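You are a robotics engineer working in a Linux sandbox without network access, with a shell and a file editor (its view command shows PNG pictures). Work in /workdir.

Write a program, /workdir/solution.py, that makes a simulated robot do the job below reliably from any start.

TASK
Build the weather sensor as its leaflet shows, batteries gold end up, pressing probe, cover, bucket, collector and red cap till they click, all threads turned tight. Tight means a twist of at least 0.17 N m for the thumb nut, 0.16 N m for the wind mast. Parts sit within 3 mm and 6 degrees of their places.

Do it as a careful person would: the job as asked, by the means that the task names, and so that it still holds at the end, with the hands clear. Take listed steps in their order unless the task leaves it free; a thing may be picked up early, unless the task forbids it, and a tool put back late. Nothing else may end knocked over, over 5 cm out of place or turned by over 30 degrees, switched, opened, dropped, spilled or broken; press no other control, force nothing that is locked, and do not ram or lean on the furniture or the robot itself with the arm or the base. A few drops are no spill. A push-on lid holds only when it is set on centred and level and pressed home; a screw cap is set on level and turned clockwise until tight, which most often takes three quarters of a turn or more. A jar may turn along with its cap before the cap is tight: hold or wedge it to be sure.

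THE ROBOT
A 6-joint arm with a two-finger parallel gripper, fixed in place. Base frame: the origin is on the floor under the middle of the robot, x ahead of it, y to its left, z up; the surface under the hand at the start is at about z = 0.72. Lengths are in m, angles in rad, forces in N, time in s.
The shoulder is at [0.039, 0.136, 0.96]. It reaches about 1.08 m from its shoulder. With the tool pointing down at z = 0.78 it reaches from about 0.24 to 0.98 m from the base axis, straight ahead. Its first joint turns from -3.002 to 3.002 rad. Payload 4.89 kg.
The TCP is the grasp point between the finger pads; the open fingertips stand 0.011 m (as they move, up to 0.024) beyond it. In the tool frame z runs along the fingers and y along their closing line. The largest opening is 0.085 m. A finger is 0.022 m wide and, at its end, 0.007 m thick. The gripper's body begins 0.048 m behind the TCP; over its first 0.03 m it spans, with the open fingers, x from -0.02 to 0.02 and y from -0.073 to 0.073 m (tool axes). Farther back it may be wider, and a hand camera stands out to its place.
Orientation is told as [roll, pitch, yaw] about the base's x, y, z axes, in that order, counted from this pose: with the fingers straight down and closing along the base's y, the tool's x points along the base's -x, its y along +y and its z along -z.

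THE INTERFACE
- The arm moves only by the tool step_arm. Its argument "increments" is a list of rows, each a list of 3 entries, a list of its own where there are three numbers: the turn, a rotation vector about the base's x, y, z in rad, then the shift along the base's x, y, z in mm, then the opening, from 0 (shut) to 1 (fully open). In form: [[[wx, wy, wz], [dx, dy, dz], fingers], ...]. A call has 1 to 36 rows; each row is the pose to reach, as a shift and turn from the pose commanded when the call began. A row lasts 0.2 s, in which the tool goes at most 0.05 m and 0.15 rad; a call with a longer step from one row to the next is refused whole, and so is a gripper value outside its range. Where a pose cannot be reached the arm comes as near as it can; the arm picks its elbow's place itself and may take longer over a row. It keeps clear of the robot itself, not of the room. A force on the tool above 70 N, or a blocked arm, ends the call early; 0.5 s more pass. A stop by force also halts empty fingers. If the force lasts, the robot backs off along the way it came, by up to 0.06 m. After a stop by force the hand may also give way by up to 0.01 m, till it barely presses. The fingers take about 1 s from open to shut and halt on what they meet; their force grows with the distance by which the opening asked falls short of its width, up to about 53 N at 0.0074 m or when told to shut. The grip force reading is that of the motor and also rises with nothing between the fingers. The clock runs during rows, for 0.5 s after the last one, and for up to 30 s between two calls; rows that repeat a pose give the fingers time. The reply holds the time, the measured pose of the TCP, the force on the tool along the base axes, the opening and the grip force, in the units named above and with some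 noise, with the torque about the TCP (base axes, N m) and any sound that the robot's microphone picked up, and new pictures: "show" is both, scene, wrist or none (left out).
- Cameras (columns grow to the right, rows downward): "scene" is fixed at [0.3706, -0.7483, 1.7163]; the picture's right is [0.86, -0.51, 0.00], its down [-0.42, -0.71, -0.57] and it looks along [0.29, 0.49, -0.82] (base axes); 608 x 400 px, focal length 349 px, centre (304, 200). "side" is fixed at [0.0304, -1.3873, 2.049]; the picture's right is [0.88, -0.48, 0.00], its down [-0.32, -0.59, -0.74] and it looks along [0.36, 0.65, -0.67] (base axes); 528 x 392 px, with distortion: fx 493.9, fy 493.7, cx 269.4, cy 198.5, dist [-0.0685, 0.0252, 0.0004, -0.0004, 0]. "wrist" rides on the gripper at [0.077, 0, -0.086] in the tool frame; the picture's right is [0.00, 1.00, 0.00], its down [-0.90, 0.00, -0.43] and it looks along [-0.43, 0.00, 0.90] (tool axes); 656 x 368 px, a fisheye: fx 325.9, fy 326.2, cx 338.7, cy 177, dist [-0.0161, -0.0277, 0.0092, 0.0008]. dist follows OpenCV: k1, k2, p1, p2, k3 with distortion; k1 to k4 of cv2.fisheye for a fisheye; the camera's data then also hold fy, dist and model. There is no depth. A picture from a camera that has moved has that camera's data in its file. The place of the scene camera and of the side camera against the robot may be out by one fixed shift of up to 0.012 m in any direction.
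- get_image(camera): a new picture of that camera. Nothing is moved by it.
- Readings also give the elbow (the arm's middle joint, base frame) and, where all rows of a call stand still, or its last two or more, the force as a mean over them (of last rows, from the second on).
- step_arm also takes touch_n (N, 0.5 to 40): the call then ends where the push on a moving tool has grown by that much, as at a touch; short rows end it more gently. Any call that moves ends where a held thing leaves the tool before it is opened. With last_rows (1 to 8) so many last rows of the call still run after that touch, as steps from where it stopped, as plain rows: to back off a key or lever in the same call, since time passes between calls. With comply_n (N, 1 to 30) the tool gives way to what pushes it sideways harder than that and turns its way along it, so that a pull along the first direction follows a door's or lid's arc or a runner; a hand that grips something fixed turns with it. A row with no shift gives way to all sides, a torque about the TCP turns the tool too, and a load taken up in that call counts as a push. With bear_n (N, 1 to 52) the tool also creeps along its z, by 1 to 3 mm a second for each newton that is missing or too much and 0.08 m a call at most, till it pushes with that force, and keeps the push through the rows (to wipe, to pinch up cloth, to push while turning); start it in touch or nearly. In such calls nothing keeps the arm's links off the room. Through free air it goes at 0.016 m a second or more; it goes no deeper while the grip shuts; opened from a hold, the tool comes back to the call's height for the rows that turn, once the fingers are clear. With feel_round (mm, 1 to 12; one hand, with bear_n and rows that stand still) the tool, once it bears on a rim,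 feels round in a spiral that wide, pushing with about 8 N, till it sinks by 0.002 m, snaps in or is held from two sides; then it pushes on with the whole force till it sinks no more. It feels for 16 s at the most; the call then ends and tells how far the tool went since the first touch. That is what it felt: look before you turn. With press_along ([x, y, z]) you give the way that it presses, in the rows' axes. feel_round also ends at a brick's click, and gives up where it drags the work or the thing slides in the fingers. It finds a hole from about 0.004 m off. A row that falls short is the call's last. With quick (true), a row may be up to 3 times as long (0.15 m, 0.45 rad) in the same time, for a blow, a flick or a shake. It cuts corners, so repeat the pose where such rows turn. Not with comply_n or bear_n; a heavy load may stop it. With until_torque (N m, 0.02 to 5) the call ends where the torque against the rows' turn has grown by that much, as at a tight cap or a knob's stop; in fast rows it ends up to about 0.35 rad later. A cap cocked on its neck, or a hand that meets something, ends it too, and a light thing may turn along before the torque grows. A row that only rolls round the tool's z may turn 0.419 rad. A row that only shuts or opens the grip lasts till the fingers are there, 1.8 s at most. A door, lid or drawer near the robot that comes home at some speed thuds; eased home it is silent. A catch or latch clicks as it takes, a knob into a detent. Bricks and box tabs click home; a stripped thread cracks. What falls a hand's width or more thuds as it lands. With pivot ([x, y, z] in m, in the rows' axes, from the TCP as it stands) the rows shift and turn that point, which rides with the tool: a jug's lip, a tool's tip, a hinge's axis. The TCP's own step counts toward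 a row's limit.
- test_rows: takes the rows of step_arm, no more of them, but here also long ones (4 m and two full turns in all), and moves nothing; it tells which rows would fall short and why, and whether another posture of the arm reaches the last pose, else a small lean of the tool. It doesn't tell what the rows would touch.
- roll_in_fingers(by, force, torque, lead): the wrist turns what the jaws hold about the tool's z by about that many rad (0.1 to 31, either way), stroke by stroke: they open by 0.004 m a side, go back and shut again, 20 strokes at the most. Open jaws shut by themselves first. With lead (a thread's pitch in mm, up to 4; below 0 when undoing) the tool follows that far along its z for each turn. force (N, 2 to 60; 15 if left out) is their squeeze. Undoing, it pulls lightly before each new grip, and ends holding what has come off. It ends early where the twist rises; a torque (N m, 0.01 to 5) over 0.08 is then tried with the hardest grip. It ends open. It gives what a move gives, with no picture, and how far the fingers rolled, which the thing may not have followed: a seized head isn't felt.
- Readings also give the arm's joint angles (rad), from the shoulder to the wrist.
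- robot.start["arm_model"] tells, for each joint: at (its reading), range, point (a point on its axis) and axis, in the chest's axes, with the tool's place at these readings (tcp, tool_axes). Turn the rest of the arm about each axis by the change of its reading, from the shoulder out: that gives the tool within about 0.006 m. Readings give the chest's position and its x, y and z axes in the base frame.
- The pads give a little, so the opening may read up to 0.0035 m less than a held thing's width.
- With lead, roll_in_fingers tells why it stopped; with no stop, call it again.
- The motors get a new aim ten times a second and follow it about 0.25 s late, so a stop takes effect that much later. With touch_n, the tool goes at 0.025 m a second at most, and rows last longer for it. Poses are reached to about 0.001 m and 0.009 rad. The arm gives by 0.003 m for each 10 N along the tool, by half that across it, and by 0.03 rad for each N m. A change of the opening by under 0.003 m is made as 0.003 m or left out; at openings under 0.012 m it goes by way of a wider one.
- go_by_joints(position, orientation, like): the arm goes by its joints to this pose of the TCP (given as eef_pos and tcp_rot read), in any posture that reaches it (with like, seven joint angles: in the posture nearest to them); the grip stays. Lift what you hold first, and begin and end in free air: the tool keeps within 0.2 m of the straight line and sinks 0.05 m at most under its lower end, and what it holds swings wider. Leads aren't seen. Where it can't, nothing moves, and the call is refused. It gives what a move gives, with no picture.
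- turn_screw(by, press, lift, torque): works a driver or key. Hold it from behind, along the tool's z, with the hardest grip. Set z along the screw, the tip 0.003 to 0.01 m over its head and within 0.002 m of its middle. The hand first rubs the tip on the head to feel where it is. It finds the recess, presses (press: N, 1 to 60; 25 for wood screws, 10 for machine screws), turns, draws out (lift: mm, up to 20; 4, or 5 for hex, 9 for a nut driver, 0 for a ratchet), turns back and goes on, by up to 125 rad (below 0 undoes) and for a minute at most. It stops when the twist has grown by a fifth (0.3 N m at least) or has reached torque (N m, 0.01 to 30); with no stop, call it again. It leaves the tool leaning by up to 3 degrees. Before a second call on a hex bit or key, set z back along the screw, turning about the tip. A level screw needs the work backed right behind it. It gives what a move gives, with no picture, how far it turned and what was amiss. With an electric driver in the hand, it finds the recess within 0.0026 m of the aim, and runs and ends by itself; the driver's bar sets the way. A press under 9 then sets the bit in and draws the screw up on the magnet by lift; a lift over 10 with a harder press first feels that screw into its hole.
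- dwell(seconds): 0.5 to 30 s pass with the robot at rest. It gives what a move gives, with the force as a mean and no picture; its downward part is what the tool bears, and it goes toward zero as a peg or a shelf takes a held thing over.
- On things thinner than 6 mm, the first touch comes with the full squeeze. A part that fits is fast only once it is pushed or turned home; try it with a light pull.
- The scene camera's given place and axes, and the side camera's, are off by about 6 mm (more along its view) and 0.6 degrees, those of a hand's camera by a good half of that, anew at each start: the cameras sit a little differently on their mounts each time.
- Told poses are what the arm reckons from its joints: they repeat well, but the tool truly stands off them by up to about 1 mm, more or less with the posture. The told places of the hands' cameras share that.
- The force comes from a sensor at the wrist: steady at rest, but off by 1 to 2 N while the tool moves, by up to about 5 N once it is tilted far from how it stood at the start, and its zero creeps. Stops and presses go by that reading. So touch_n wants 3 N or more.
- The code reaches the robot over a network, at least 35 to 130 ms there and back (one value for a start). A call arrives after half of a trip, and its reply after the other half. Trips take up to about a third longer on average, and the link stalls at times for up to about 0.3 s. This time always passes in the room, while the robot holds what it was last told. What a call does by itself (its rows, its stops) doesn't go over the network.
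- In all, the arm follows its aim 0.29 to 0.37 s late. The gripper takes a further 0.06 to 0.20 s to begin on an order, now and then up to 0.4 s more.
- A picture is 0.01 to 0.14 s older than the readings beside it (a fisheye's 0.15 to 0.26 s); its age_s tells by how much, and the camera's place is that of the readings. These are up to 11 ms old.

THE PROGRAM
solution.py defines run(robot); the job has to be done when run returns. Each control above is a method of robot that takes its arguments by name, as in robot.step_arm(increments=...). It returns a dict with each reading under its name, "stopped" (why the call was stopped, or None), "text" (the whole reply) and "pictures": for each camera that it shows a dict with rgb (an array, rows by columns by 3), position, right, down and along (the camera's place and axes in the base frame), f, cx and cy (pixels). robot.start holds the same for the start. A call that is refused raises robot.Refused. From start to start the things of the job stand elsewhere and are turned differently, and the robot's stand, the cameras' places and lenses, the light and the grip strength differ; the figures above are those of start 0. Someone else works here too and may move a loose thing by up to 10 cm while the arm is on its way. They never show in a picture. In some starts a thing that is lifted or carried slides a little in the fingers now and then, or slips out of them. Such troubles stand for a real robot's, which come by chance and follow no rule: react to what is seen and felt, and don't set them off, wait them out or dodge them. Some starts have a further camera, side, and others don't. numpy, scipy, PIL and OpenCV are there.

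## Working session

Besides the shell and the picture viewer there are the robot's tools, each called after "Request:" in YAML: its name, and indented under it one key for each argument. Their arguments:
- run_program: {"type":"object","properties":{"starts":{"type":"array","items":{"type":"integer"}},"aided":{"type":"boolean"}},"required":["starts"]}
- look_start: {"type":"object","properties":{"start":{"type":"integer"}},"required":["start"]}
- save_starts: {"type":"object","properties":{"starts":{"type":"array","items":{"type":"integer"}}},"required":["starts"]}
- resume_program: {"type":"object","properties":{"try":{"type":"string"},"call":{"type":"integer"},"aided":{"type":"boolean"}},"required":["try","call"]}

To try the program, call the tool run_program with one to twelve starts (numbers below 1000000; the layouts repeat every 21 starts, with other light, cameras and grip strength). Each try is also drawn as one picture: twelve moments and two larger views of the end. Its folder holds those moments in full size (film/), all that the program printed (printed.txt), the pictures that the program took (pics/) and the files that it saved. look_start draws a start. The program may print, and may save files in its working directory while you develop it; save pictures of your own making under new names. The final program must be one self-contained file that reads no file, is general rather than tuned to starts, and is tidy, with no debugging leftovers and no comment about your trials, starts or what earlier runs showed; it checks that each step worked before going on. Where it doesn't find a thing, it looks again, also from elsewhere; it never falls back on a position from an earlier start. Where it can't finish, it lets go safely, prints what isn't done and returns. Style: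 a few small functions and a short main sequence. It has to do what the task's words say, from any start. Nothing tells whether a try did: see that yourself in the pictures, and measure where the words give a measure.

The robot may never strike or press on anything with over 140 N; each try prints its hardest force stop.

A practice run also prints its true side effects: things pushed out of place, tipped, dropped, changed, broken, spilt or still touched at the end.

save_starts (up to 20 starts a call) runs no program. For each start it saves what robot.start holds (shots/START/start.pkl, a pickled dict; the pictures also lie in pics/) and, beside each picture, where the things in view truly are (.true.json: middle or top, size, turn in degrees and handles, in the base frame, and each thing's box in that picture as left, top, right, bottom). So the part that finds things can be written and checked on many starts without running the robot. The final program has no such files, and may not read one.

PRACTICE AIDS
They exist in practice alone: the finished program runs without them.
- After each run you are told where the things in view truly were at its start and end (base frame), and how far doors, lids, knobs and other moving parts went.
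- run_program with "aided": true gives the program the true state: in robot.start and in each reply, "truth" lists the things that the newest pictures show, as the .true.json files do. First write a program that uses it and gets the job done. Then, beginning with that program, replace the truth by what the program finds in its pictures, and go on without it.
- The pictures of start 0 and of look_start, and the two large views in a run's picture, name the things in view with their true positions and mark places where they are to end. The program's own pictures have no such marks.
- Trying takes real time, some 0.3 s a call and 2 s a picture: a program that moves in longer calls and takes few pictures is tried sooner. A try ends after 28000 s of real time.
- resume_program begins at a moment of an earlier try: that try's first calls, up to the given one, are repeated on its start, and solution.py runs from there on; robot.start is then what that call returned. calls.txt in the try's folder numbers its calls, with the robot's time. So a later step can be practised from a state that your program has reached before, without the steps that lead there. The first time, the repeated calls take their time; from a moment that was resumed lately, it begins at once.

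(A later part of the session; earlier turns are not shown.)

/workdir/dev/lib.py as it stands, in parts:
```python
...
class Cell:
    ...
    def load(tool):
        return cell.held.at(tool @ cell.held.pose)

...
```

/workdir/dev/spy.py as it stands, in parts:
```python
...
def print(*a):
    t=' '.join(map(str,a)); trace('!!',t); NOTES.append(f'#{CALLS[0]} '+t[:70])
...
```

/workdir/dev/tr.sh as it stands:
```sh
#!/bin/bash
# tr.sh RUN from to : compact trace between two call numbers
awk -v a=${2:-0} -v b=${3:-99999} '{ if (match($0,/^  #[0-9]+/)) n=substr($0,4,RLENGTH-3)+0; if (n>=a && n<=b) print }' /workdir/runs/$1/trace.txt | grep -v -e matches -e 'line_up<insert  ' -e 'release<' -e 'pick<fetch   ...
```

Request:
run_program:
  starts: [1,2,4,7]

```text
start 1: the program ran to its end; ended at 1386 s after 625 calls; force stops 0; side effects: none; picture: runs/017_start1/film.png
truly, at the start (base frame, m): sensor bracket middle [0.675, -0.392, 0.791], turned -135.0 degrees; shield plate middle [0.649, -0.171, 0.728], turned -138.0 degrees; shield plate middle [1.029, -0.122, 0.728], turned 152.0 degrees; shield plate middle [0.94, 0.006, 0.728], turned -153.0 degrees; shield plate middle [0.794, -0.122, 0.728], turned 21.0 degrees; shield plate middle [0.873, -0.216, 0.728], turned 131.0 degrees; solar roof middle [0.964, -0.19, 0.727], turned -51.0 degrees; green battery middle [0.554, -0.286, 0.745], turned 164.0 degrees; green battery middle [0.743, -0.512, 0.745], turned -19.0 degrees; green battery middle [0.651, -0.684, 0.745], turned 161.0 degrees; wind vane middle [0.271, -0.658, 0.733], turned -90.0 degrees; cup rotor middle [0.342, -0.531, 0.742], turned -136.0 degrees; leaf guard middle [0.544, -0.758, 0.733], turned 131.0 degrees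; temperature probe middle [0.669, -0.263, 0.728], turned -51.0 degrees; thumb nut middle [0.943, -0.315, 0.728], turned 140.0 degrees; thumb nut middle [0.67, -0.525, 0.728], turned -93.0 degrees
truly, at the end (base frame, m): sensor bracket middle [0.675, -0.392, 0.791], turned -135.0 degrees; shield plate middle [0.649, -0.171, 0.728], turned -138.0 degrees; shield plate middle [0.841, -0.14, 0.728], turned 132.0 degrees; shield plate middle [0.771, -0.297, 0.798], turned -135.0 degrees; shield plate middle [0.771, -0.297, 0.783], turned 45.0 degrees; shield plate middle [0.771, -0.297, 0.768], turned -135.0 degrees; solar roof middle [0.771, -0.297, 0.821], turned 45.0 degrees; green battery middle [0.554, -0.286, 0.745], turned 164.0 degrees; green battery middle [0.743, -0.512, 0.745], turned -19.0 degrees; green battery middle [0.651, -0.684, 0.745], turned 161.0 degrees; wind vane middle [0.271, -0.658, 0.733], turned -90.0 degrees; cup rotor middle [0.342, -0.531, 0.742], turned -136.0 degrees; leaf guard middle [0.544, -0.758, 0.733], turned 131.0 degrees; temperature probe middle [0.771, -0.297, 0.787], turned -72.0 degrees; thumb nut middle [0.943, -0.315, 0.728], turned 140.0 degrees; thumb nut middle [0.67, -0.525, 0.728], turned -93.0 degrees
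built 3/20; #172 plate: the plate is not properly in the fingers; #265 plate: the plate does not go on; #349 plate: the plate does not go on; #432 plate: the plate does not go on; #528 plate: the plate is not properly in the fingers; #619 plate: the plate does not go on; #625 Not done: plate, plate, plate, roof, nut, nut, battery, battery, batte

start 2: the program ran to its end; ended at 1429 s after 629 calls; force stops 0; side effects: none; picture: runs/017_start2/film.png
truly, at the start (base frame, m): sensor bracket middle [0.655, -0.2, 0.791], turned -90.0 degrees; shield plate middle [0.533, -0.062, 0.728], turned -84.0 degrees; shield plate middle [0.487, 0.062, 0.728], turned 78.0 degrees; shield plate middle [0.486, 0.173, 0.728], turned -175.0 degrees; shield plate middle [0.732, 0.23, 0.728], turned 171.0 degrees; shield plate middle [0.62, 0.224, 0.728], turned 89.0 degrees; solar roof middle [0.675, 0.051, 0.727], turned 1.0 degrees; green battery middle [0.448, -0.319, 0.745], turned -44.0 degrees; green battery middle [0.477, -0.441, 0.745], turned -16.0 degrees; green battery middle [0.45, -0.205, 0.745], turned 179.0 degrees; wind vane middle [0.465, -0.629, 0.733], turned -96.0 degrees; cup rotor middle [0.574, -0.499, 0.742], turned -81.0 degrees; leaf guard middle [0.604, -0.652, 0.733], turned -135.0 degrees; temperature probe middle [0.575, 0.043, 0.728], turned 125.0 degrees; thumb nut middle [0.488, -0.221, 0.728], turned -92.0 degrees; thumb nut middle [0.785, -0.107, 0.728], turned 21.0 degrees
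truly, at the end (base frame, m): sensor bracket middle [0.655, -0.2, 0.791], turned -90.0 degrees; shield plate middle [0.533, -0.062, 0.728], turned -84.0 degrees; shield plate middle [0.487, 0.062, 0.728], turned 78.0 degrees; shield plate middle [0.486, 0.173, 0.728], turned -175.0 degrees; shield plate middle [0.732, 0.23, 0.728], turned 171.0 degrees; shield plate middle [0.62, 0.224, 0.728], turned 89.0 degrees; solar roof middle [0.677, 0.054, 0.727], turned 2.0 degrees; green battery middle [0.448, -0.319, 0.745], turned -44.0 degrees; green battery middle [0.477, -0.441, 0.745], turned -16.0 degrees; green battery middle [0.45, -0.205, 0.745], turned 179.0 degrees; wind vane middle [0.465, -0.629, 0.733], turned -96.0 degrees; cup rotor middle [0.574, -0.499, 0.742], turned -81.0 degrees; leaf guard middle [0.604, -0.652, 0.733], turned -135.0 degrees; temperature probe middle [0.654, -0.065, 0.787], turned 175.0 degrees; thumb nut middle [0.488, -0.221, 0.728], turned -92.0 degrees; thumb nut middle [0.785, -0.107, 0.728], turned 21.0 degrees
built 1/20; #150 plate: the plate does not go on; #231 plate: the plate does not go on; #332 plate: the plate does not go on; #418 plate: the plate does not go on; #517 plate: the plate does not go on; #623 plate: the plate does not go on; #629 Not done: plate, plate, plate, plate, plate, roof, nut, nut, battery,

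start 4: the program ran to its end; ended at 1421 s after 601 calls; force stops 0; side effects: none; picture: runs/017_start4/film.png
truly, at the start (base frame, m): sensor bracket middle [0.723, -0.07, 0.791], turned -90.0 degrees; shield plate middle [0.569, 0.13, 0.728], turned 161.0 degrees; shield plate middle [0.617, 0.363, 0.728], turned 93.0 degrees; shield plate middle [0.52, 0.386, 0.728], turned -15.0 degrees; shield plate middle [0.732, 0.439, 0.728], turned 50.0 degrees; shield plate middle [0.638, 0.252, 0.728], turned 167.0 degrees; solar roof middle [0.755, 0.257, 0.727], turned 91.0 degrees; green battery middle [0.827, 0.21, 0.745], turned -129.0 degrees; green battery middle [0.828, -0.188, 0.745], turned 124.0 degrees; green battery middle [0.588, -0.545, 0.745], turned -105.0 degrees; wind vane middle [0.525, -0.485, 0.733], turned -92.0 degrees; cup rotor middle [0.624, -0.379, 0.742], turned -106.0 degrees; leaf guard middle [0.793, -0.504, 0.733], turned 127.0 degrees; temperature probe middle [0.591, 0.053, 0.728], turned 41.0 degrees; thumb nut middle [0.833, -0.081, 0.728], turned -94.0 degrees; thumb nut middle [0.613, -0.258, 0.728], turned 37.0 degrees
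truly, at the end (base frame, m): sensor bracket middle [0.723, -0.069, 0.791], turned -89.0 degrees; shield plate middle [0.722, 0.066, 0.768], turned 90.0 degrees; shield plate middle [0.617, 0.363, 0.728], turned 93.0 degrees; shield plate middle [0.52, 0.386, 0.728], turned -15.0 degrees; shield plate middle [0.732, 0.439, 0.728], turned 50.0 degrees; shield plate middle [0.638, 0.252, 0.728], turned 167.0 degrees; solar roof middle [0.756, 0.257, 0.727], turned 91.0 degrees; green battery middle [0.827, 0.21, 0.745], turned -129.0 degrees; green battery middle [0.828, -0.188, 0.745], turned 124.0 degrees; wind vane middle [0.525, -0.485, 0.733], turned -92.0 degrees; cup rotor middle [0.624, -0.379, 0.742], turned -106.0 degrees; leaf guard middle [0.793, -0.504, 0.733], turned 127.0 degrees; temperature probe middle [0.721, 0.065, 0.787], turned -135.0 degrees; thumb nut middle [0.833, -0.081, 0.728], turned -94.0 degrees; thumb nut middle [0.613, -0.258, 0.728], turned 37.0 degrees; battery cover middle [0.514, -0.241, 0.737], turned -146.0 degrees
built 2/20; #186 plate: the plate does not go on; #267 plate: the plate does not go on; #342 plate: the plate does not go on; #425 plate: the plate does not go on; #513 plate: the plate does not go on; #594 plate: the plate does not go on; #601 Not done: plate, plate, plate, plate, roof, nut, nut, battery, battery

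start 7: the program ran to its end; ended at 1307 s after 573 calls; force stops 0; side effects: none; picture: runs/017_start7/film.png
truly, at the start (base frame, m): sensor bracket middle [0.742, -0.329, 0.791], turned -135.0 degrees; shield plate middle [0.936, -0.287, 0.728], turned -142.0 degrees; shield plate middle [0.729, -0.094, 0.728], turned -131.0 degrees; shield plate middle [0.953, 0.16, 0.728], turned 59.0 degrees; shield plate middle [0.834, -0.025, 0.728], turned -121.0 degrees; shield plate middle [1.096, 0.038, 0.728], turned 8.0 degrees; solar roof middle [0.948, -0.123, 0.727], turned 37.0 degrees; green battery middle [0.498, -0.263, 0.745], turned -162.0 degrees; green battery middle [0.541, -0.388, 0.745], turned 37.0 degrees; green battery middle [0.456, -0.615, 0.745], turned 91.0 degrees; wind vane middle [0.381, -0.415, 0.733], turned -142.0 degrees; cup rotor middle [0.522, -0.522, 0.742], turned 151.0 degrees; leaf guard middle [0.346, -0.611, 0.733], turned 43.0 degrees; temperature probe middle [0.641, -0.144, 0.728], turned 25.0 degrees; thumb nut middle [1.021, -0.011, 0.728], turned 101.0 degrees; thumb nut middle [0.692, -0.178, 0.728], turned -177.0 degrees
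truly, at the end (base frame, m): sensor bracket middle [0.742, -0.328, 0.791], turned -135.0 degrees; shield plate middle [0.837, -0.232, 0.768], turned -134.0 degrees; shield plate middle [0.729, -0.094, 0.728], turned -131.0 degrees; shield plate middle [0.953, 0.16, 0.728], turned 59.0 degrees; shield plate middle [0.834, -0.025, 0.728], turned -121.0 degrees; shield plate middle [1.096, 0.038, 0.728], turned 8.0 degrees; solar roof middle [0.836, -0.233, 0.821], turned 45.0 degrees; green battery middle [0.498, -0.263, 0.745], turned -162.0 degrees; green battery middle [0.541, -0.388, 0.745], turned 37.0 degrees; green battery middle [0.456, -0.615, 0.745], turned 91.0 degrees; wind vane middle [0.381, -0.415, 0.733], turned -142.0 degrees; cup rotor middle [0.522, -0.522, 0.742], turned 151.0 degrees; leaf guard middle [0.346, -0.611, 0.733], turned 43.0 degrees; temperature probe middle [0.837, -0.232, 0.787], turned 178.0 degrees; thumb nut middle [1.021, -0.011, 0.728], turned 101.0 degrees; thumb nut middle [0.692, -0.178, 0.728], turned -177.0 degrees
built 2/20; #169 plate: the plate does not go on; #258 plate: the plate does not go on; #337 plate: the plate does not go on; #418 plate: the plate does not go on; #492 plate: the plate is not properly in the fingers; #567 plate: the plate does not go on; #573 Not done: plate, plate, plate, plate, roof, nut, nut, battery, battery
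```

```bash
cd /workdir && for s in 1 2 4 7; do echo == $s; grep -m 22 matches runs/017_start$s/trace.txt | cut -c1-260; done
```

```text
== 1
  matches bracket [(1.51, 686, -382, 1)]
  matches leaflet [(1.44, 897, -571, 1)]
  matches leaflet [(1.6, 900, -567, 1)]
  matches roof [(1.18, 648, -171, -1)]
  matches collector [(1.69, 505, -613, 1)]
  matches plate [(1.48, 794, -122, 1), (1.46, 872, -217, 1), (1.38, 1029, -123, 1), (1.37, 939, 6, 1), (1.22, 963, -190, 1)]
  matches mast [(1.31, 811, -389, 0)]
  matches cover [(1.48, 446, -396, 0)]
  matches rotor [(1.34, 350, -521, 1)]
  matches guard [(1.19, 543, -758, 1)]
  matches vane [(1.19, 271, -654, 1)]
  matches bucket [(1.38, 607, -648, 0)]
  matches probe [(1.05, 671, -266, 0)]
  matches nut [(1.35, 670, -525, 1), (1.29, 943, -316, 1)]
  matches cap [(1.62, 486, -318, 1)]
  matches battery [(0.89, 742, -512, 1), (0.81, 651, -684, 1), (0.7, 553, -287, 1)]
  matches block [(0.92, 544, -368, 1), (-0.23, 260, -946, 1), (-0.27, 1204, 34, 1)]
  matches battery [(0.89, 742, -512, 1), (0.81, 651, -684, 1), (0.7, 553, -287, 1)]
  matches block [(0.92, 544, -368, 1), (-0.23, 260, -946, 1), (-0.27, 1204, 34, 1)]
  matches probe [(0.69, 670, -266, 0), (0.07, 652, -229, 0), (0.03, 681, -248, 0), (-0.09, 648, -273, 0), (-0.17, 635, -241, 0), (-0.17, 674, -228, 0)]
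  matches probe [(0.66, 376, -659, 0), (0.09, 392, -619, 0), (0.01, 398, -669, 0), (0.0, 362, -651, 0), (-0.01, 409, -643, 0), (-0.25, 367, -618, 0)]
  matches probe [(0.67, 379, -660, 1), (0.15, 400, -651, 0), (0.15, 360, -668, 0), (0.02, 369, -640, 0), (0.02, 387, -681, 0), (-0.18, 365, -681, 0)]
== 2
  matches bracket [(1.22, 654, -181, 1)]
  matches leaflet [(1.34, 919, -102, 1)]
  matches leaflet [(1.63, 920, -102, 1)]
  matches roof [(1.26, 532, -62, -1)]
  matches collector [(1.63, 787, -476, 1)]
  matches plate [(1.6, 486, 173, 1), (1.58, 487, 62, 1), (1.53, 731, 230, 1), (1.42, 620, 224, 1), (1.24, 675, 52, 1)]
  matches mast [(1.4, 786, 78, 0)]
  matches cover [(1.27, 537, -382, 1), (0.24, 1122, 144, 1), (0.16, 711, -886, 0), (0.13, 1111, 186, 0), (0.11, 1120, 275, 0)]
  matches rotor [(1.26, 572, -488, 1)]
  matches guard [(1.24, 604, -652, 1)]
  matches vane [(1.18, 466, -625, 1)]
  matches bucket [(1.6, 543, -152, 0)]
  matches probe [(1.08, 572, 46, 0)]
  matches nut [(1.42, 488, -221, 1), (1.29, 785, -107, 1)]
  matches cap [(1.43, 766, -290, 1)]
  matches battery [(0.78, 448, -319, 1), (0.78, 477, -441, 1), (0.7, 450, -205, 1)]
  matches block [(1.07, 545, -275, 1)]
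  matches battery [(0.78, 448, -319, 1), (0.78, 477, -441, 1), (0.7, 450, -205, 1)]
  matches probe [(0.88, 572, 45, 0), (0.02, 607, 25, 0), (-0.01, 592, 4, 0), (-0.06, 553, 34, 0), (-0.31, 590, 67, 0)]
  matches probe [(0.76, 521, 326, 1), (0.23, 534, 308, 0), (0.18, 539, 340, 0), (0.03, 499, 314, 0), (-0.22, 493, 335, 0), (-0.3, 525, 359, 0)]
  matches bracket [(1.12, 655, -237, 1)]
  matches leaflet [(1.57, 920, -102, 1)]
== 4
  matches bracket [(1.31, 724, -47, 1)]
  matches leaflet [(1.53, 962, -6, 1)]
  matches leaflet [(1.6, 962, -8, 1)]
  matches roof [(1.24, 638, 253, -1)]
  matches collector [(1.67, 841, -364, 1)]
  matches plate [(1.53, 570, 130, 1), (1.53, 520, 386, 1), (1.51, 617, 364, 1), (1.5, 733, 441, 1), (1.32, 756, 258, 1)]
  matches mast [(1.53, 553, 235, 0)]
  matches cover [(1.41, 526, -233, 0)]
  matches rotor [(1.38, 628, -368, 1)]
  matches guard [(1.34, 795, -504, 1)]
  matches vane [(1.26, 527, -481, 1)]
  matches bucket [(1.47, 574, -19, 0)]
  matches probe [(1.03, 594, 57, 0)]
  matches nut [(1.34, 614, -258, 1), (1.33, 835, -80, 1)]
  matches cap [(1.6, 515, -154, 1)]
  matches battery [(0.91, 828, 211, 1), (0.8, 829, -187, 1), (0.77, 590, -545, 1)]
  matches block [(0.83, 596, -125, 1), (-0.07, 732, 642, 1), (-0.21, 807, -736, 1), (-0.28, 817, 637, 1), (-0.5, 798, -6, 1)]
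  matches battery [(0.91, 828, 211, 1), (0.8, 829, -187, 1), (0.77, 590, -545, 1)]
  matches block [(0.83, 596, -125, 1), (-0.07, 732, 642, 1), (-0.21, 807, -736, 1), (-0.28, 817, 637, 1), (-0.5, 798, -6, 1)]
  matches probe [(0.97, 594, 56, 0)]
  matches probe [(1.03, 584, 500, 0)]
  matches probe [(0.84, 581, 498, 1), (0.19, 596, 515, 0), (0.14, 598, 483, 0), (0.04, 565, 482, 0), (0.0, 564, 514, 0), (-0.38, 550, 498, 0)]
== 7
  matches bracket [(1.17, 757, -316, 1)]
  matches leaflet [(1.1, 922, -546, 1)]
  matches leaflet [(1.5, 918, -545, 1)]
  matches roof [(1.19, 832, -25, -1)]
  matches collector [(1.67, 567, -685, 1)]
  matches plate [(1.47, 728, -94, 1), (1.37, 936, -287, 1), (1.3, 952, 160, 1), (1.28, 1096, 38, 1), (1.25, 947, -123, 1)]
  matches mast [(1.44, 1036, -178, 0)]
  matches cover [(1.43, 492, -337, 1)]
  matches rotor [(1.34, 534, -528, 1)]
  matches guard [(1.27, 346, -611, 1)]
  matches vane [(1.21, 383, -412, 1)]
  matches bucket [(1.38, 568, -250, 0)]
  matches probe [(0.96, 644, -142, 0)]
  matches nut [(1.45, 692, -179, 1), (1.31, 1021, -11, 1)]
  matches cap [(1.56, 598, -197, 1)]
  matches battery [(0.76, 498, -263, 1), (0.74, 456, -615, 1), (0.67, 541, -388, 1), (0.07, 1215, 198, 1)]
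  matches block [(0.86, 615, -297, 1), (-0.04, 1200, 197, 1), (-0.11, 1143, 249, 1), (-0.19, 1249, 140, 1), (-0.26, 313, -863, 1), (-0.29, 1037, -237, 1)]
  matches battery [(0.76, 498, -263, 1), (0.74, 456, -615, 1), (0.67, 541, -388, 1), (0.07, 1215, 198, 1)]
  matches block [(0.86, 615, -297, 1), (-0.04, 1200, 197, 1), (-0.11, 1143, 249, 1), (-0.19, 1249, 140, 1), (-0.26, 313, -863, 1), (-0.29, 1037, -237, 1)]
  matches probe [(1.02, 644, -142, 0)]
  matches probe [(0.8, 421, -720, 1), (0.1, 400, -729, 0), (0.1, 442, -711, 0), (-0.1, 409, -700, 0), (-0.12, 442, -734, 0), (-0.28, 394, -712, 0)]
  matches bracket [(1.2, 690, -382, 1)]
```

```bash
cd /workdir && cat dev/d1.py dev/sv.py dev/viz.py dev/ed.py dev/two.sh; ls runs | tr '\n' ' '; ls v | tr '\n' ' '; ls runs/017_start1
```

```text
import sys,time; sys.path.insert(0,'/workdir/dev')
from sv import *
KINDS=dict(bracket=1,leaflet=1,roof=1,collector=1,plate=5,mast=1,cover=1,rotor=1,guard=1,vane=1,bucket=1,probe=1,nut=2,battery=3,cap=1,block=1)
for run in sys.argv[1:]:
    s=int(run.split('start')[1]); t0=time.time(); View.mount=np.eye(4)
    V=views(run); S=Survey(V,.72); edge=S.edge; b=S.matches(thing('bracket',np.eye(4)),1,[])[0][1]; b,q=fit(b,V,[],ON_TABLE,mounting=MOUNTING); S=Survey(V,.72); known=[]; T=truth(s); line=[]
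    for need in (SURE,-9):
      for k,n in KINDS.items():
        n-=sum(b.kind==k for b in known)
        if not n: continue
        F=S.matches(thing(k,np.eye(4)),n,known); G=[f for f in F[:n] if f[0]>need]; known+=[f[1] for f in G]
        err=[min([length(c[:2]-(f[1].middle if k=='probe' else f[1].pose[:3,3])[:2])*1e3 for kk,c,y in T if kk==k],default=0) for f in G]
        if G or need<0: line.append(f"{k[:4].upper() if need<0 else k[:4]} {G[-1][0]*100 if G else 0:.0f}"+(f"/{F[n][0]*100:.0f}" if len(F)>n and F[n][0]>.1 else '')+(f" ERR{max(err):.0f}" if max(err,default=0)>15 else '')+(' MISS' if len(G)<n and need<0 else ''))
    g=(inverse(known[0].pose)@known[-1].pose); line.append(f'{known[-1].kind} at {(g[:2,3]*1e3).round()} {np.arctan2(g[1,0],g[0,0])/DEG:.0f}')
    print(s,len(V),f'{time.time()-t0:.0f}s',', '.join(line),flush=True)
    pickle.dump(dict(things=[(b.kind,b.pose) for b in known],edge=edge,mount=View.mount),open(f'/workdir/v/world{s}.pkl','wb'))
    lay=S.layer(.732); im=np.einsum('kyx,kc->yxc',lay,np.float32([PALETTE[h] for h in HUES])).clip(0,255).astype(np.uint8).copy(); im=cv2.resize(im,None,fx=2,fy=2)
    px=lambda P:np.int32(((P[:,:2]-GRID[0,0])/CELL+.25)*2)
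    cv2.polylines(im,[px(edge)],1,(255,255,0))
    for b in known:
        for c in b.corners: cv2.polylines(im,[cv2.convexHull(px(c))],1,(0,255,0))
        cv2.putText(im,b.kind[:4],tuple(px(b.middle[None])[0]+6),0,.5,(255,255,0))
    x,y,w,h=cv2.boundingRect(px(edge)); cv2.imwrite(f'/workdir/v/o{s}.png',im[max(y-20,0):y+h+20,max(x-20,0):x+w+20,::-1])
import sys,glob,json; sys.path[:0]=['/workdir/dev','/workdir']
from showlog import *
NAMES={'sensor bracket':'bracket','shield plate':'plate','solar roof':'roof','green battery':'battery','wind vane':'vane','cup rotor':'rotor','leaf guard':'guard','temperature probe':'probe','thumb nut':'nut'}
def truth(s):
    P={}
    for f in glob.glob(f'/workdir/shots/{s%21 if s%21<20 else 41}/pics/*.true.json'):
        for t in json.load(open(f))['things']: P[(t['name'],tuple(t['centre']))]=(NAMES.get(t['name'],t['name']),np.array(t['centre']),t['yaw'])
    return list(P.values())
def views(run,n=19):
    out=[]
    for e in load(run)[:n]:
        v=viz.mkview(L,e['reply'])
        if not out or length(v.tool[:3,3]-out[-1].tool[:3,3])>.05: out.append(v)
    return out
import numpy as np, cv2
def overlay(L,view,bodies,others=(),at=None,w=328,h=230,s=2,flip=True):
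    im=(255*(view.picture['rgb']/255.)**.8).astype(np.uint8)
    c=np.int32(view.pixels(bodies[0].middle if at is None else np.array(at)))
    x0,y0=int(np.clip(c[0]-w//2,0,656-w)),int(np.clip(c[1]-h//2,0,368-h))
    im=cv2.resize(im[y0:y0+h,x0:x0+w],None,fx=s,fy=s,interpolation=cv2.INTER_CUBIC)
    for b in bodies:
        P,uv,n,st=L.outline(view,b,[o for o in [*bodies,*others] if o is not b])
        if not len(P): continue
        d=L.edge_offsets(view,uv,n,st,2)
        for p,dd in zip(uv,d): cv2.circle(im,tuple(np.int32((p-(x0,y0)+.5)*s*4-2)),3 if s<3 else 5,(0,255,0) if abs(dd)<1 else (255,0,255),-1,cv2.LINE_AA,2)
    return np.ascontiguousarray(im[::-1,::-1]) if flip else im
def handov(L,view,s=1):
    im=(255*(view.picture['rgb']/255.)**.6).astype(np.uint8)
    yy,xx=np.mgrid[:368,:656]; n,c=view.pieces_at(np.c_[xx.ravel(),yy.ravel()].astype(float),[])
    m=(n>=0).reshape(368,656).astype(np.uint8)
    im=np.ascontiguousarray(im); cv2.drawContours(im,cv2.findContours(m,cv2.RETR_LIST,cv2.CHAIN_APPROX_NONE)[0],-1,(0,255,0),1)
    return np.ascontiguousarray(im[::-1,::-1])
def mkview(L,reply):
    class R: start=reply
    return L.View(reply,L.Arm(R).pose)
def show(L,pose): 
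    return f"({pose[0,3]*1e3:.1f},{pose[1,3]*1e3:.1f},{pose[2,3]*1e3:.1f}) ypr {np.round(L.Rotation.from_matrix(pose[:3,:3]).as_euler('ZYX',degrees=True),2)}"
"""tiny edit helper"""
class F:
    def __init__(s,name):
        import glob; s.p=glob.glob(f'/workdir/src/{name}_*.py')[0] if len(name)==1 else name; s.s=open(s.p).read()
    def r(s,a,b):
        assert s.s.count(a)==1,(s.s.count(a),a); s.s=s.s.replace(a,b); open(s.p,'w').write(s.s); return s
    def between(s,a,b,new):
        i=s.s.index(a); j=s.s.index(b,i+1) if b else len(s.s); s.s=s.s[:i]+new+s.s[j:]; open(s.p,'w').write(s.s); return s
#!/bin/bash
# two.sh script args... : runs script on the args, two at a time
export OMP_NUM_THREADS=1 OPENBLAS_NUM_THREADS=1; s=$1; shift
printf '%s\n' "$@" | xargs -P2 -n1 python $s 2>&1 | tail -${TAIL:-40} | cut -c1-${CUT:-420}
002_start1 003_start0 004_start0 006_start0 007_start0 008_start0 009_start0 010_start0 011_start0 012_start0 013_start0 014_start0 014_start1 014_start10 014_start11 014_start2 014_start3 014_start4 014_start5 014_start6 014_start7 014_start8 014_start9 015_start0 015_start2 015_start4 015_start7 016_start0 016_start2 016_start4 016_start7 017_start1 017_start2 017_start4 017_start7 a.png b.png c.png o0.png o1.png o10.png o11.png o2.png o3.png o4.png o5.png o6.png o7.png o8.png o9.png scenes0.png scenes1.png world0.pkl world1.pkl world10.pkl world11.pkl world2.pkl world3.pkl world4.pkl world5.pkl world6.pkl world7.pkl world8.pkl world9.pkl calls.txt
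film
film.png
log.pkl
pics
printed.txt
solution.py
trace.txt
```

```bash
cd /workdir && dev/tr.sh 017_start1 24 175 | cut -c1-190 | head -120
```

```text
  #61 pick {'touch_n': 6} t=152 (667.8,-263.3,28.1) F=[-0.3, -0.1, 0.4] w=36.0 g=0
  fit pick probe q=0.36 moved [0.0, -0.1, -0.0, -0.0, -0.0, 0.3] pic 28
  set_down probe (391.2,-631.4,10.9) [-111.5, 90.0, 0.0]
  low_route (25, [44, 60, 92, 75, 68, 72, 56, 44, 78, 92, 85, 84, 46])
  fit measure_held probe q=0.51 moved [0.1, -0.1, -0.0, -0.0, 0.0, -0.1] pic 29
  fit measure_held probe q=0.50 moved [0.3, -0.1, -0.5, -0.0, 0.2, -0.1] pic 29
  #67 set_down  t=163 (380.6,-657.0,36.5) F=[0.2, 0.2, 0.0] w=16.0 g=43
  #68 set_down {'touch_n': 3} t=165 (380.5,-656.8,28.2) F=[-0.2, 0.0, 0.3] w=16.0 g=43 TOUCH
  verify probe 0.66 [ 377. -659.  731.] [-0.36 -0.93  0.  ] pic 33
  verify probe 0.69 [ 376. -659.  731.] [-0.37 -0.93  0.  ] pic 33
  verify probe 0.6 [ 386. -634.  731.] [0.36 0.93 0.  ] pic 33
  verify probe 0.61 [ 386. -634.  731.] [0.36 0.93 0.  ] pic 33
  fit <genexpr> probe q=0.36 moved [0.0, -0.0, 0.0, 0.0, 0.0, 0.0] pic 33
  fit <genexpr> probe q=0.56 moved [0.8, -0.3, -1.6, -0.4, 0.1, -0.0] pic 33
 pick probe r=0.731 up=0 lean=40 open=36 hold=15.9
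  fit approach probe q=0.58 moved [-0.0, -1.8, 0.0, -0.0, 0.0, 0.6] pic 34
  #83 pick {'touch_n': 6} t=200 (374.8,-666.9,29.7) F=[1.1, 1.3, -1.4] w=36.0 g=0
  fit pick probe q=0.50 moved [-0.2, 0.1, -0.2, 1.0, -0.0, -1.2] pic 35
  set_down probe (380.0,-660.0,3.0) [-11.8, 0.0, -0.0]
  low_route (17, [47, 50, 53, 55, 57, 58, 59, 58, 58])
  fit measure_held probe q=0.09 moved [0.0, 0.0, -0.0, -0.0, 0.0, 0.0] pic 36
  fit measure_held probe q=0.49 moved [-2.6, 0.5, 3.1, -1.3, -1.8, 1.5] pic 36
  #89 set_down  t=210 (358.5,-655.5,48.2) F=[0.8, 2.4, 0.1] w=16.0 g=42
  #90 set_down {'touch_n': 3} t=212 (358.7,-655.9,38.9) F=[0.6, 2.8, 0.9] w=16.0 g=42 TOUCH
  verify probe 0.67 [ 379. -660.  754.] [0. 0. 1.] pic 40
  verify probe 0.66 [ 379. -660.  754.] [0. 0. 1.] pic 40
  fit <genexpr> probe q=0.42 moved [-0.0, 0.0, 0.0, 0.0, 0.0, -0.0] pic 40
  fit <genexpr> probe q=0.57 moved [0.1, 0.2, -2.1, 0.4, -0.3, 0.0] pic 40
 pick probe r=0.733 up=1 lean=0 open=36 hold=15.9
  fit approach probe q=0.71 moved [0.1, -0.1, 0.0, -0.0, -0.0, 0.0] pic 41
  #105 pick {'touch_n': 6} t=246 (379.7,-659.7,46.1) F=[-0.3, -0.4, 0.1] w=35.6 g=0
  fit pick probe q=0.47 moved [0.5, 0.6, 0.0, -0.0, -0.0, -0.0] pic 42
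  low_route (34, [62, 86, 82, 62, 62, 68, 86, 94, 81, 78, 70, 62, 87, 130, 170, 189, 140])
  fit measure_held probe q=0.50 moved [0.1, 0.0, -0.0, 0.0, 0.2, 0.0] pic 43
  fit measure_held probe q=0.56 moved [-0.1, 0.1, 0.5, 0.1, 0.7, 0.0] pic 43
  fit insert bracket q=0.78 moved [0.4, -0.0, 0.0, 0.0, 0.0, 0.0] pic 43
  #111 line_up {'touch_n': 8} t=260 (771.1,-297.2,98.6) F=[0.1, 0.6, -0.1] w=16.0 g=43
  #112 slide_home {'touch_n': 5} t=261 (771.2,-296.8,92.5) F=[0.4, -0.2, -1.6] w=16.0 g=43 TOUCH
  #113 slide_home {'bear_n': 8, 'feel_round': 3} t=270 (770.9,-295.9,90.9) F=[-2.0, -0.7, 0.1] w=16.0 g=43 went: [-0.0004, 0.0009, -0.0016] it sank and bears again, or is held from two sides
   foot True [0.5, 0.6, 4.8, -0.9, -0.7, 0.5]
  #114 press {'bear_n': 25} t=272 (771.4,-296.0,86.1) F=[-6.4, 2.7, 22.0] w=16.0 g=43 heard: snap
  fit confirm probe q=0.46 moved [0.2, 0.5, 2.3, 0.0, 0.0, 0.0] pic 44
== 1 plate at call 117 real 299s cpu 55s
 pick plate r=0.841 up=1 lean=0 open=76 hold=56.2
  fit approach plate q=0.86 moved [0.3, -0.1, 0.0, 0.0, 0.0, 0.2] pic 45
  #121 pick {'touch_n': 6} t=285 (873.0,-216.7,23.5) F=[0.3, 0.5, 0.4] w=76.8 g=0
  fit pick plate q=0.82 moved [0.2, 0.4, 0.0, -0.0, -0.0, 0.0] pic 46
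  low_route (16, [70, 118, 144, 180, 184, 184, 184, 184])
  fit measure_held plate q=0.82 moved [-0.0, 0.0, -0.0, -0.0, -0.0, -0.1] pic 47
  fit measure_held plate q=0.84 moved [-0.1, 0.0, 0.0, -0.0, 0.0, -0.1] pic 47
  fit insert bracket q=0.59 moved [-0.6, 0.3, 0.0, 0.0, 0.0, -0.3] pic 47
  #127 line_up {'touch_n': 8} t=296 (771.6,-296.8,167.9) F=[0.3, -0.3, 0.4] w=56.0 g=42
  #134 slide_home {'touch_n': 5} t=308 (770.7,-297.2,68.5) F=[-0.2, -0.1, -0.2] w=56.0 g=42
   foot True [-0.2, 0.1, 4.9, -0.1, -0.1, -0.2]
  fit confirm plate q=0.77 moved [-0.9, -0.6, 1.1, 0.0, 0.0, 0.0] pic 48
== 2 plate at call 137 real 333s cpu 56s
 pick plate r=0.744 up=1 lean=0 open=76 hold=56.2
  fit approach plate q=0.84 moved [0.3, 0.0, 0.0, 0.0, 0.0, -0.6] pic 49
  #141 pick {'touch_n': 6} t=319 (795.4,-122.3,23.5) F=[0.4, -0.2, 0.2] w=76.4 g=0
  fit pick plate q=0.84 moved [0.1, -0.3, 0.0, -0.0, 0.0, 0.0] pic 50
  low_route (11, [40, 82, 128, 164, 184, 186])
  fit measure_held plate q=0.80 moved [-0.1, 0.0, 0.0, -0.0, 0.0, -0.0] pic 51
  fit measure_held plate q=0.81 moved [-0.1, 0.0, 0.0, 0.0, 0.0, -0.1] pic 51
  fit insert bracket q=0.69 moved [0.4, -0.0, 0.0, 0.0, 0.0, 0.3] pic 51
  #147 line_up {'touch_n': 8} t=329 (772.2,-296.6,168.2) F=[-0.3, -0.4, 0.2] w=56.0 g=42
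  #152 slide_home {'touch_n': 5} t=338 (771.6,-296.3,78.7) F=[0.0, -0.2, 0.8] w=56.0 g=42 TOUCH
   foot True [0.3, -0.1, -0.1, -0.3, -0.0, -0.2]
  fit confirm plate q=0.84 moved [0.0, 0.1, 0.4, 0.0, 0.0, 0.0] pic 52
== 3 plate at call 155 real 362s cpu 57s
 pick plate r=0.879 up=1 lean=0 open=76 hold=56.2
  fit approach plate q=0.86 moved [0.7, -0.3, 0.0, 0.0, 0.0, -0.3] pic 53
  #159 pick {'touch_n': 6} t=349 (940.1,5.5,23.4) F=[0.2, -0.2, 0.4] w=76.4 g=0
  fit pick plate q=0.85 moved [0.2, 0.2, 0.0, 0.0, 0.0, -0.0] pic 54
  low_route (19, [40, 40, 40, 40, 46, 90, 135, 181, 184, 186])
  fit measure_held plate q=0.80 moved [-0.1, 0.0, -0.0, -0.0, 0.0, 0.0] pic 55
  fit measure_held plate q=0.80 moved [-0.0, 0.0, -0.0, -0.0, 0.1, -0.0] pic 55
  fit insert bracket q=0.69 moved [-0.1, -0.4, 0.0, 0.0, 0.0, -0.0] pic 55
  #165 line_up {'touch_n': 8} t=360 (771.2,-296.8,168.2) F=[-0.3, 0.2, 0.2] w=56.0 g=41
  #172 slide_home {'touch_n': 5} t=368 (770.1,-297.2,143.7) F=[0.8, 0.0, -0.3] w=44.5 g=1 the held thing left the tool
!! plate: the plate is not properly in the fingers
== 3 plate at call 209 real 478s cpu 100s
 pick plate r=0.923 up=1 lean=15 open=76 hold=56.2
  fit approach plate q=0.65 moved [0.3, 0.4, 0.0, 0.0, 0.0, 0.1] pic 74
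```

```bash
cd /workdir && grep -H 'fit calibrate' runs/01[5-7]*/trace.txt | cut -c1-200; python - <<'E'
import pickle,glob
for r in sorted(glob.glob('runs/01[5-7]*')):
    try: c=list(pickle.load(open(r+'/log.pkl','rb'))['check'].values())[0]; print(r,round(c['rest']['level']*1e3,1), c['mount'][:3,3]*1e3)
    except Exception as e: print(r,e)
E
```

```text
runs/015_start0/trace.txt:  fit calibrate bracket q=0.88 moved [0.0, 1.2, 1.9, 0.0, 0.0, 0.1] pic 23 mount [1.2, -1.0, -3.3, -0.2, -0.0, -0.1]
runs/015_start2/trace.txt:  fit calibrate bracket q=0.84 moved [2.6, -0.9, 2.4, 0.0, 0.0, -0.0] pic 23 mount [0.1, 1.9, 4.8, -0.0, -0.1, -0.1]
runs/015_start4/trace.txt:  fit calibrate bracket q=0.87 moved [1.2, -2.6, 1.1, 0.0, 0.0, -0.1] pic 23 mount [-1.6, -1.6, 3.4, -0.2, -0.1, -0.0]
runs/015_start7/trace.txt:  fit calibrate bracket q=0.87 moved [-1.0, 2.0, 2.1, 0.0, 0.0, -0.9] pic 23 mount [0.4, 2.8, 1.4, 0.5, 0.1, 0.4]
runs/016_start0/trace.txt:  fit calibrate bracket q=0.88 moved [0.1, 0.6, 2.3, 0.0, 0.0, 0.2] pic 22 mount [1.3, -1.0, -3.6, -0.3, -0.0, -0.1]
runs/016_start2/trace.txt:  fit calibrate bracket q=0.84 moved [2.0, -0.5, 2.4, 0.0, 0.0, 0.1] pic 22 mount [-0.1, 2.0, 4.9, -0.0, -0.1, -0.1]
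runs/016_start4/trace.txt:  fit calibrate bracket q=0.88 moved [1.4, -2.3, 1.5, 0.0, 0.0, -0.1] pic 22 mount [-1.6, -1.6, 3.1, -0.2, -0.2, 0.0]
runs/016_start7/trace.txt:  fit calibrate bracket q=0.87 moved [-1.3, 2.5, 2.1, 0.0, 0.0, -0.9] pic 22 mount [0.4, 2.7, 1.4, 0.5, 0.1, 0.4]
runs/017_start1/trace.txt:  fit calibrate bracket q=0.85 moved [2.7, 3.1, 4.7, 0.0, 0.0, 0.2] pic 22 mount [ 77.    1.  -90.4]
runs/017_start2/trace.txt:  fit calibrate bracket q=0.82 moved [1.2, 1.3, 3.3, 0.0, 0.0, 0.3] pic 22 mount [ 73.   -0.1 -83.5]
runs/017_start4/trace.txt:  fit calibrate bracket q=0.86 moved [0.2, -2.0, 2.6, 0.0, 0.0, -0.2] pic 22 mount [ 77.   -1.7 -83.6]
runs/017_start7/trace.txt:  fit calibrate bracket q=0.87 moved [-1.3, 1.9, 1.2, 0.0, 0.0, -0.4] pic 22 mount [ 74.2   0.2 -84.9]
runs/015_start0 720.2 [ 1.23312979 -0.97670155 -3.29924536]
runs/015_start2 720.7 [0.06355952 1.87733317 4.7980634 ]
runs/015_start4 719.4 [-1.63152808 -1.57610188  3.36136188]
runs/015_start7 720.4 [0.41832235 2.77547132 1.43420009]
runs/016_start0 720.6 [ 1.29733827 -1.04786482 -3.56060394]
runs/016_start2 720.7 [-0.08877898  1.99210901  4.89730128]
runs/016_start4 719.8 [-1.61867985 -1.64611756  3.06353243]
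runs/016_start7 720.4 [0.39670668 2.67605628 1.36696232]
runs/017_start1 723.0 [ 77.01000594   0.9545842  -90.43056756]
runs/017_start2 721.6 [ 7.30057124e+01 -5.82031097e-02 -8.34602525e+01]
runs/017_start4 720.9 [ 77.04921586  -1.70371786 -83.57359313]
runs/017_start7 719.5 [ 74.19984801   0.18311834 -84.90490119]
```

```bash
cd /workdir && python dev/hand.py 017_start1 017_start2 017_start4 017_start7 | cut -c1-210
```

```text
017_start1
 probe 0 g.36(0.0,-0.1) .51|.50(0.3,-0.1,-0.5;0.2,-0.1)
 probe 40 g.50(-0.2,0.1) .09|.49(-2.6,0.5,3.1;-1.8,1.5)
 probe 0 g.47(0.5,0.6) .50|.56(-0.1,0.1,0.5;0.7,0.0) f ok4.8 p25 c.46(0.2,0.5,2.3)
 plate 0 g.82(0.2,0.4) .82|.84(-0.1,0.0,0.0;0.0,-0.1) ok4.9 c.77(-0.9,-0.6,1.1)
 plate 0 g.84(0.1,-0.3) .80|.81(-0.1,0.0,0.0;0.0,-0.1) ok-0.1 c.84(0.0,0.1,0.4)
 plate 0 g.85(0.2,0.2) .80|.80(-0.0,0.0,-0.0;0.1,-0.0) !! plate: the plate is not properly in the fingers
 plate 15 g.46(-0.3,1.1) .51|.59(-0.4,-0.2,-0.1;-1.4,0.5)
 plate 0 g.62(0.0,-0.1) .51|.53(-0.1,-0.0,0.3;-0.7,0.0) f STUCK24.3 .54|.53(-0.1,-0.0,0.2;-0.4,0.0) f STUCK23.9 .55|.55(-0.1,-0.0,0.1;-0.1,0.0) f STUCK23.8 .54|.53(-0.0,-0.0,0.0;-0.1,0.0) f STUCK23.7 !! plate: 
 plate 0 g.62(-0.3,0.6) .55|.55(-0.1,-0.0,0.3;-0.7,-0.1) f STUCK23.9 .54|.56(-0.1,0.0,0.2;-0.3,-0.0) f f STUCK23.7 .54|.53(-0.1,-0.0,0.0;-0.4,-0.0) f STUCK23.7 .56|.55(-0.0,-0.0,0.1;-0.4,-0.0) f STUCK23.8 !! pl
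 plate 0 g.60(0.1,-0.1) .51|.54(-0.1,0.0,0.3;-0.7,0.0) f STUCK24.0 .53|.53(-0.1,-0.0,0.2;-0.4,0.1) f STUCK23.9 .55|.55(-0.1,0.0,0.1;-0.2,-0.0) f STUCK23.8 .54|.54(-0.1,0.0,0.1;-0.1,0.0) f STUCK23.8 !! plate: th
 plate 0 g.59(-0.1,-0.3) .09|.54(0.8,0.3,2.8;-0.6,0.8) f f STUCK24.0 .53|.52(-0.0,0.0,0.2;-0.2,-0.0) f STUCK24.1 .51|.52(-0.1,0.0,0.2;-0.1,0.0) f f f STUCK26.8 .10|.41(-0.1,0.1,3.1;-1.0,0.7) !! plate: the plate
 plate 15 g.85(0.1,-0.0) .85|.86(0.2,0.0,-0.3;0.1,0.0)
 plate 0 g.85(0.1,0.3) .78|.77(-0.2,0.0,0.2;0.0,0.0) f STUCK39.6 .79|.77(-0.1,0.0,0.1;-0.2,-0.0) f STUCK39.5 .76|.76(-0.1,0.0,0.1;-0.2,-0.0) f STUCK39.5 .78|.79(-0.1,0.0,0.1;-0.2,-0.0) f STUCK39.5 !! plate: the
017_start2
 probe 40 g.40(0.7,-0.2) .14|.28(-3.4,-0.1,-2.5;-5.0,-0.2)
 probe 0 g.41(0.3,0.4) .43|.42(0.3,-0.2,0.0;0.8,-0.0) f ok6.7 p25 p40 c.59(0.4,0.2,-0.1)
 plate 0 g.52(-0.1,0.8) .52|.50(0.0,-0.1,-0.1;-0.3,0.2) f STUCK54.0 .49|.53(-0.0,-0.1,-0.2;-0.3,0.2) f STUCK53.8 .50|.54(0.0,-0.1,-0.2;-0.2,0.1) f f STUCK54.0 .27|.54(0.3,-0.1,-0.3;3.9,0.1) f STUCK54.0 !! plate
 plate 0 g.53(-0.1,0.5) .49|.51(0.0,-0.1,-0.3;-0.3,0.3) f STUCK53.7 .52|.53(-0.0,-0.1,-0.2;-0.4,0.2) f STUCK54.0 .50|.51(0.0,-0.1,-0.2;-0.3,0.2) f STUCK53.7 .49|.53(0.0,-0.1,-0.2;-0.2,0.1) f STUCK53.9 !! plate:
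 plate 0 g.50(-0.1,0.5) .51|.55(0.0,-0.0,-0.1;-0.5,0.0) f STUCK53.9 .53|.52(-0.0,-0.0,-0.1;-0.2,0.0) f STUCK53.9 .52|.51(-0.0,-0.0,-0.1;-0.1,0.0) f STUCK54.1 .51|.51(-0.0,-0.0,-0.1;-0.1,0.0) f STUCK54.3 !! plat
 plate 0 g.51(0.4,0.8) .50|.49(0.1,-0.1,-0.2;-0.4,0.2) f f f STUCK54.8 .11|.52(3.2,-0.1,0.7;-0.5,-0.0) f STUCK54.1 .52|.52(0.0,-0.0,0.0;-0.0,0.0) f STUCK54.1 .52|.52(0.0,-0.0,-0.0;-0.0,0.0) f STUCK54.1 !! plate
 plate 0 g.50(-0.0,-0.2) .51|.54(-0.0,-0.0,-0.0;-0.4,-0.0) f f STUCK54.1 .26|.53(0.3,0.0,0.0;2.5,-0.1) f STUCK53.9 .55|.55(-0.0,-0.0,-0.1;-0.2,0.0) f STUCK54.1 .54|.53(0.0,0.0,0.0;0.0,-0.0) f STUCK54.0 !! plate
 plate 0 g.50(-0.1,0.9) .53|.53(0.1,-0.1,-0.2;-0.4,0.2) f STUCK53.8 .54|.55(-0.0,-0.0,-0.1;-0.1,0.1) f STUCK53.9 .53|.53(-0.0,-0.0,-0.1;-0.1,0.0) f STUCK53.9 .55|.54(0.0,0.0,-0.0;-0.0,-0.0) f f STUCK53.9 !! pla
017_start4
 probe 0 g.32(-0.1,-0.5) .46|.71(0.3,-0.2,-0.2;-0.5,0.3)
 probe 40 g.43(0.2,-0.0) .07|.60(-2.2,-0.6,2.4;0.4,-1.5)
 probe 0 g.54(-0.5,0.1) .48|.53(0.3,-0.2,0.3;0.9,0.0) f ok6.4 p25 p40 c.61(-0.3,0.2,0.6)
 plate 0 g.75(0.3,-0.1) .76|.89(0.1,0.1,-0.6;-0.1,-0.2) ok5.4 c.76(0.2,1.2,2.1)
 plate 0 g.55(-0.1,0.7) .52|.52(-0.0,-0.0,-0.1;-0.5,0.1) f STUCK39.2 .53|.54(0.0,-0.0,-0.1;-0.2,-0.0) f STUCK39.2 .54|.54(-0.0,-0.0,-0.0;-0.1,-0.0) f STUCK39.3 .54|.54(0.0,-0.0,-0.0;-0.0,-0.0) f STUCK39.4 !! pl
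 plate 0 g.54(0.2,-0.1) .52|.55(0.1,-0.1,-0.3;-0.5,0.2) f STUCK38.8 .54|.55(-0.1,-0.1,-0.3;-0.4,0.2) f STUCK39.0 .53|.55(-0.0,-0.0,-0.1;-0.2,0.1) f STUCK39.1 .54|.55(0.0,-0.0,-0.1;-0.1,0.0) f STUCK39.1 !! plate
 plate 0 g.54(0.3,-0.0) .51|.55(0.0,-0.1,-0.6;-0.7,0.3) f STUCK38.6 .47|.55(-0.1,-0.1,-0.6;-0.7,0.3) f STUCK38.5 .48|.55(-0.1,-0.1,-0.6;-0.8,0.2) f STUCK38.3 .47|.55(-0.1,-0.1,-0.6;-0.8,0.2) f STUCK38.5 !! plat
 plate 0 g.55(0.3,-0.3) .52|.54(0.0,-0.1,-0.3;-0.5,0.2) f f STUCK38.8 .51|.55(-0.0,-0.1,-0.2;-0.8,0.1) f STUCK39.1 .54|.54(-0.0,-0.1,-0.2;-0.5,0.1) f STUCK39.1 .54|.54(0.0,-0.0,-0.1;-0.2,0.0) f STUCK39.4 !! pla
 plate 0 g.53(0.5,0.2) .50|.54(0.0,-0.1,-0.4;-0.5,0.2) f STUCK38.8 .50|.53(-0.0,-0.1,-0.4;-0.5,0.2) f STUCK38.6 .52|.54(-0.1,-0.1,-0.4;-0.5,0.2) f STUCK38.6 .49|.55(-0.1,-0.1,-0.4;-0.6,0.3) f STUCK38.9 !! plate
 plate 0 g.51(0.4,0.0) .50|.52(0.1,-0.0,-0.2;-0.5,0.1) f STUCK39.3 .54|.54(0.0,0.0,-0.1;-0.3,0.0) f STUCK39.1 .52|.53(-0.0,-0.0,-0.1;-0.1,0.0) f STUCK39.1 .53|.53(0.0,0.0,-0.0;-0.0,0.0) f STUCK39.3 !! plate: th
017_start7
 probe 40 g.50(0.1,-0.4) .02|.23(0.3,0.6,0.3;0.0,0.1)
 probe 0 g.56(0.4,-0.5) .51|.53(-0.1,0.0,0.5;0.7,-0.0) f ok4.2 p25 c.68(0.9,0.5,-1.1)
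 plate 0 g.82(0.2,0.5) .74|.74(-0.1,0.1,0.1;-0.2,-0.0) ok5.0 c.79(-0.4,-0.7,1.0)
 plate 0 g.53(-0.1,0.4) .08|.17(2.2,-1.3,-3.0;1.5,2.5) f f f STUCK40.2 .04|.11(1.3,-0.4,-2.1;-1.2,0.5) f f f STUCK39.9 .05|.31(2.3,0.0,0.6;3.9,-0.4) f f STUCK39.5 .09|.54(3.5,-0.0,0.1;-2.6,0.2) f STUCK39.2 !! p
 plate 0 g.53(0.1,0.5) .51|.53(-0.1,-0.0,0.0;-0.8,0.0) f STUCK39.1 .53|.51(-0.1,-0.0,-0.0;-0.4,0.1) f STUCK38.8 .51|.51(-0.0,-0.0,-0.1;-0.2,0.1) f STUCK38.9 .51|.52(-0.0,-0.0,-0.1;-0.2,0.1) f STUCK39.0 !! plate
 plate 0 g.52(0.0,0.7) .47|.49(-0.1,-0.1,-0.2;-0.9,0.2) f STUCK38.8 .49|.49(-0.1,-0.1,-0.2;-0.6,0.2) f STUCK39.0 .49|.49(-0.1,-0.0,-0.1;-0.4,0.0) f STUCK39.0 .51|.50(-0.0,-0.1,-0.2;-0.3,0.1) f STUCK38.9 !! plat
 plate 0 g.55(0.0,0.4) .53|.52(-0.1,-0.1,0.0;-0.8,0.2) f STUCK39.1 .52|.52(-0.1,-0.1,0.0;-0.4,0.1) f STUCK38.9 .52|.53(-0.1,-0.0,0.0;-0.2,0.1) f STUCK39.0 .52|.54(-0.0,-0.0,0.0;-0.1,0.0) f STUCK39.0 !! plate: t
 plate 0 g.54(-0.2,0.0) .48|.52(-0.1,-0.1,0.0;-0.7,0.1) f STUCK38.9 .52|.52(-0.1,-0.0,-0.0;-0.4,0.1) f f STUCK49.9 !! plate: the plate is not properly in the fingers
 plate 0 g.83(-0.0,0.2) .72|.78(-0.1,0.0,-0.2;-0.1,-0.1) f STUCK52.8 .76|.75(0.0,0.0,-0.1;-0.1,-0.0) f STUCK52.8 .74|.73(0.0,0.0,-0.1;0.2,0.0) f STUCK52.6 .75|.74(0.0,-0.0,-0.1;0.3,0.0) f STUCK52.8 !! plate: th
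```

```bash
cd /workdir && grep -n -e 'fit pick' -e 'fit measure_held' runs/017_start4/trace.txt | head -9 | cut -c1-150; python dev/showlog.py 017_start4 35 36 && cp v/a.png v/b.png;  grep -n -e 'fit pick' -e 'fit measure_held' runs/017_start2/trace.txt | head -3 | cut -c1-150
```

```text
35:  fit pick probe q=0.32 moved [-0.1, -0.5, 0.0, -0.0, -0.0, -0.5] pic 28
39:  fit measure_held probe q=0.46 moved [0.0, -0.0, -0.0, 0.0, 0.0, -0.0] pic 29
40:  fit measure_held probe q=0.71 moved [0.3, -0.2, -0.2, -0.0, -0.5, 0.3] pic 29
57:  fit pick probe q=0.43 moved [0.2, -0.0, 0.1, -1.0, -0.0, 1.2] pic 35
61:  fit measure_held probe q=0.07 moved [0.0, -0.0, 0.0, 0.0, 0.0, -0.0] pic 36
62:  fit measure_held probe q=0.60 moved [-2.2, -0.6, 2.4, 1.3, 0.4, -1.5] pic 36
77:  fit pick probe q=0.54 moved [-0.5, 0.1, -0.0, 0.0, 0.0, -0.0] pic 42
80:  fit measure_held probe q=0.48 moved [0.1, 0.0, -0.0, 0.0, 0.1, 0.0] pic 43
81:  fit measure_held probe q=0.53 moved [0.3, -0.2, 0.3, 0.0, 0.9, 0.0] pic 43
34:  fit pick probe q=0.40 moved [0.7, -0.2, -0.6, 0.2, 0.0, 0.2] pic 28
38:  fit measure_held probe q=0.14 moved [-0.1, 0.0, -0.0, -0.1, -0.0, -0.1] pic 29
39:  fit measure_held probe q=0.28 moved [-3.4, -0.1, -2.5, -0.2, -5.0, -0.2] pic 29
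```

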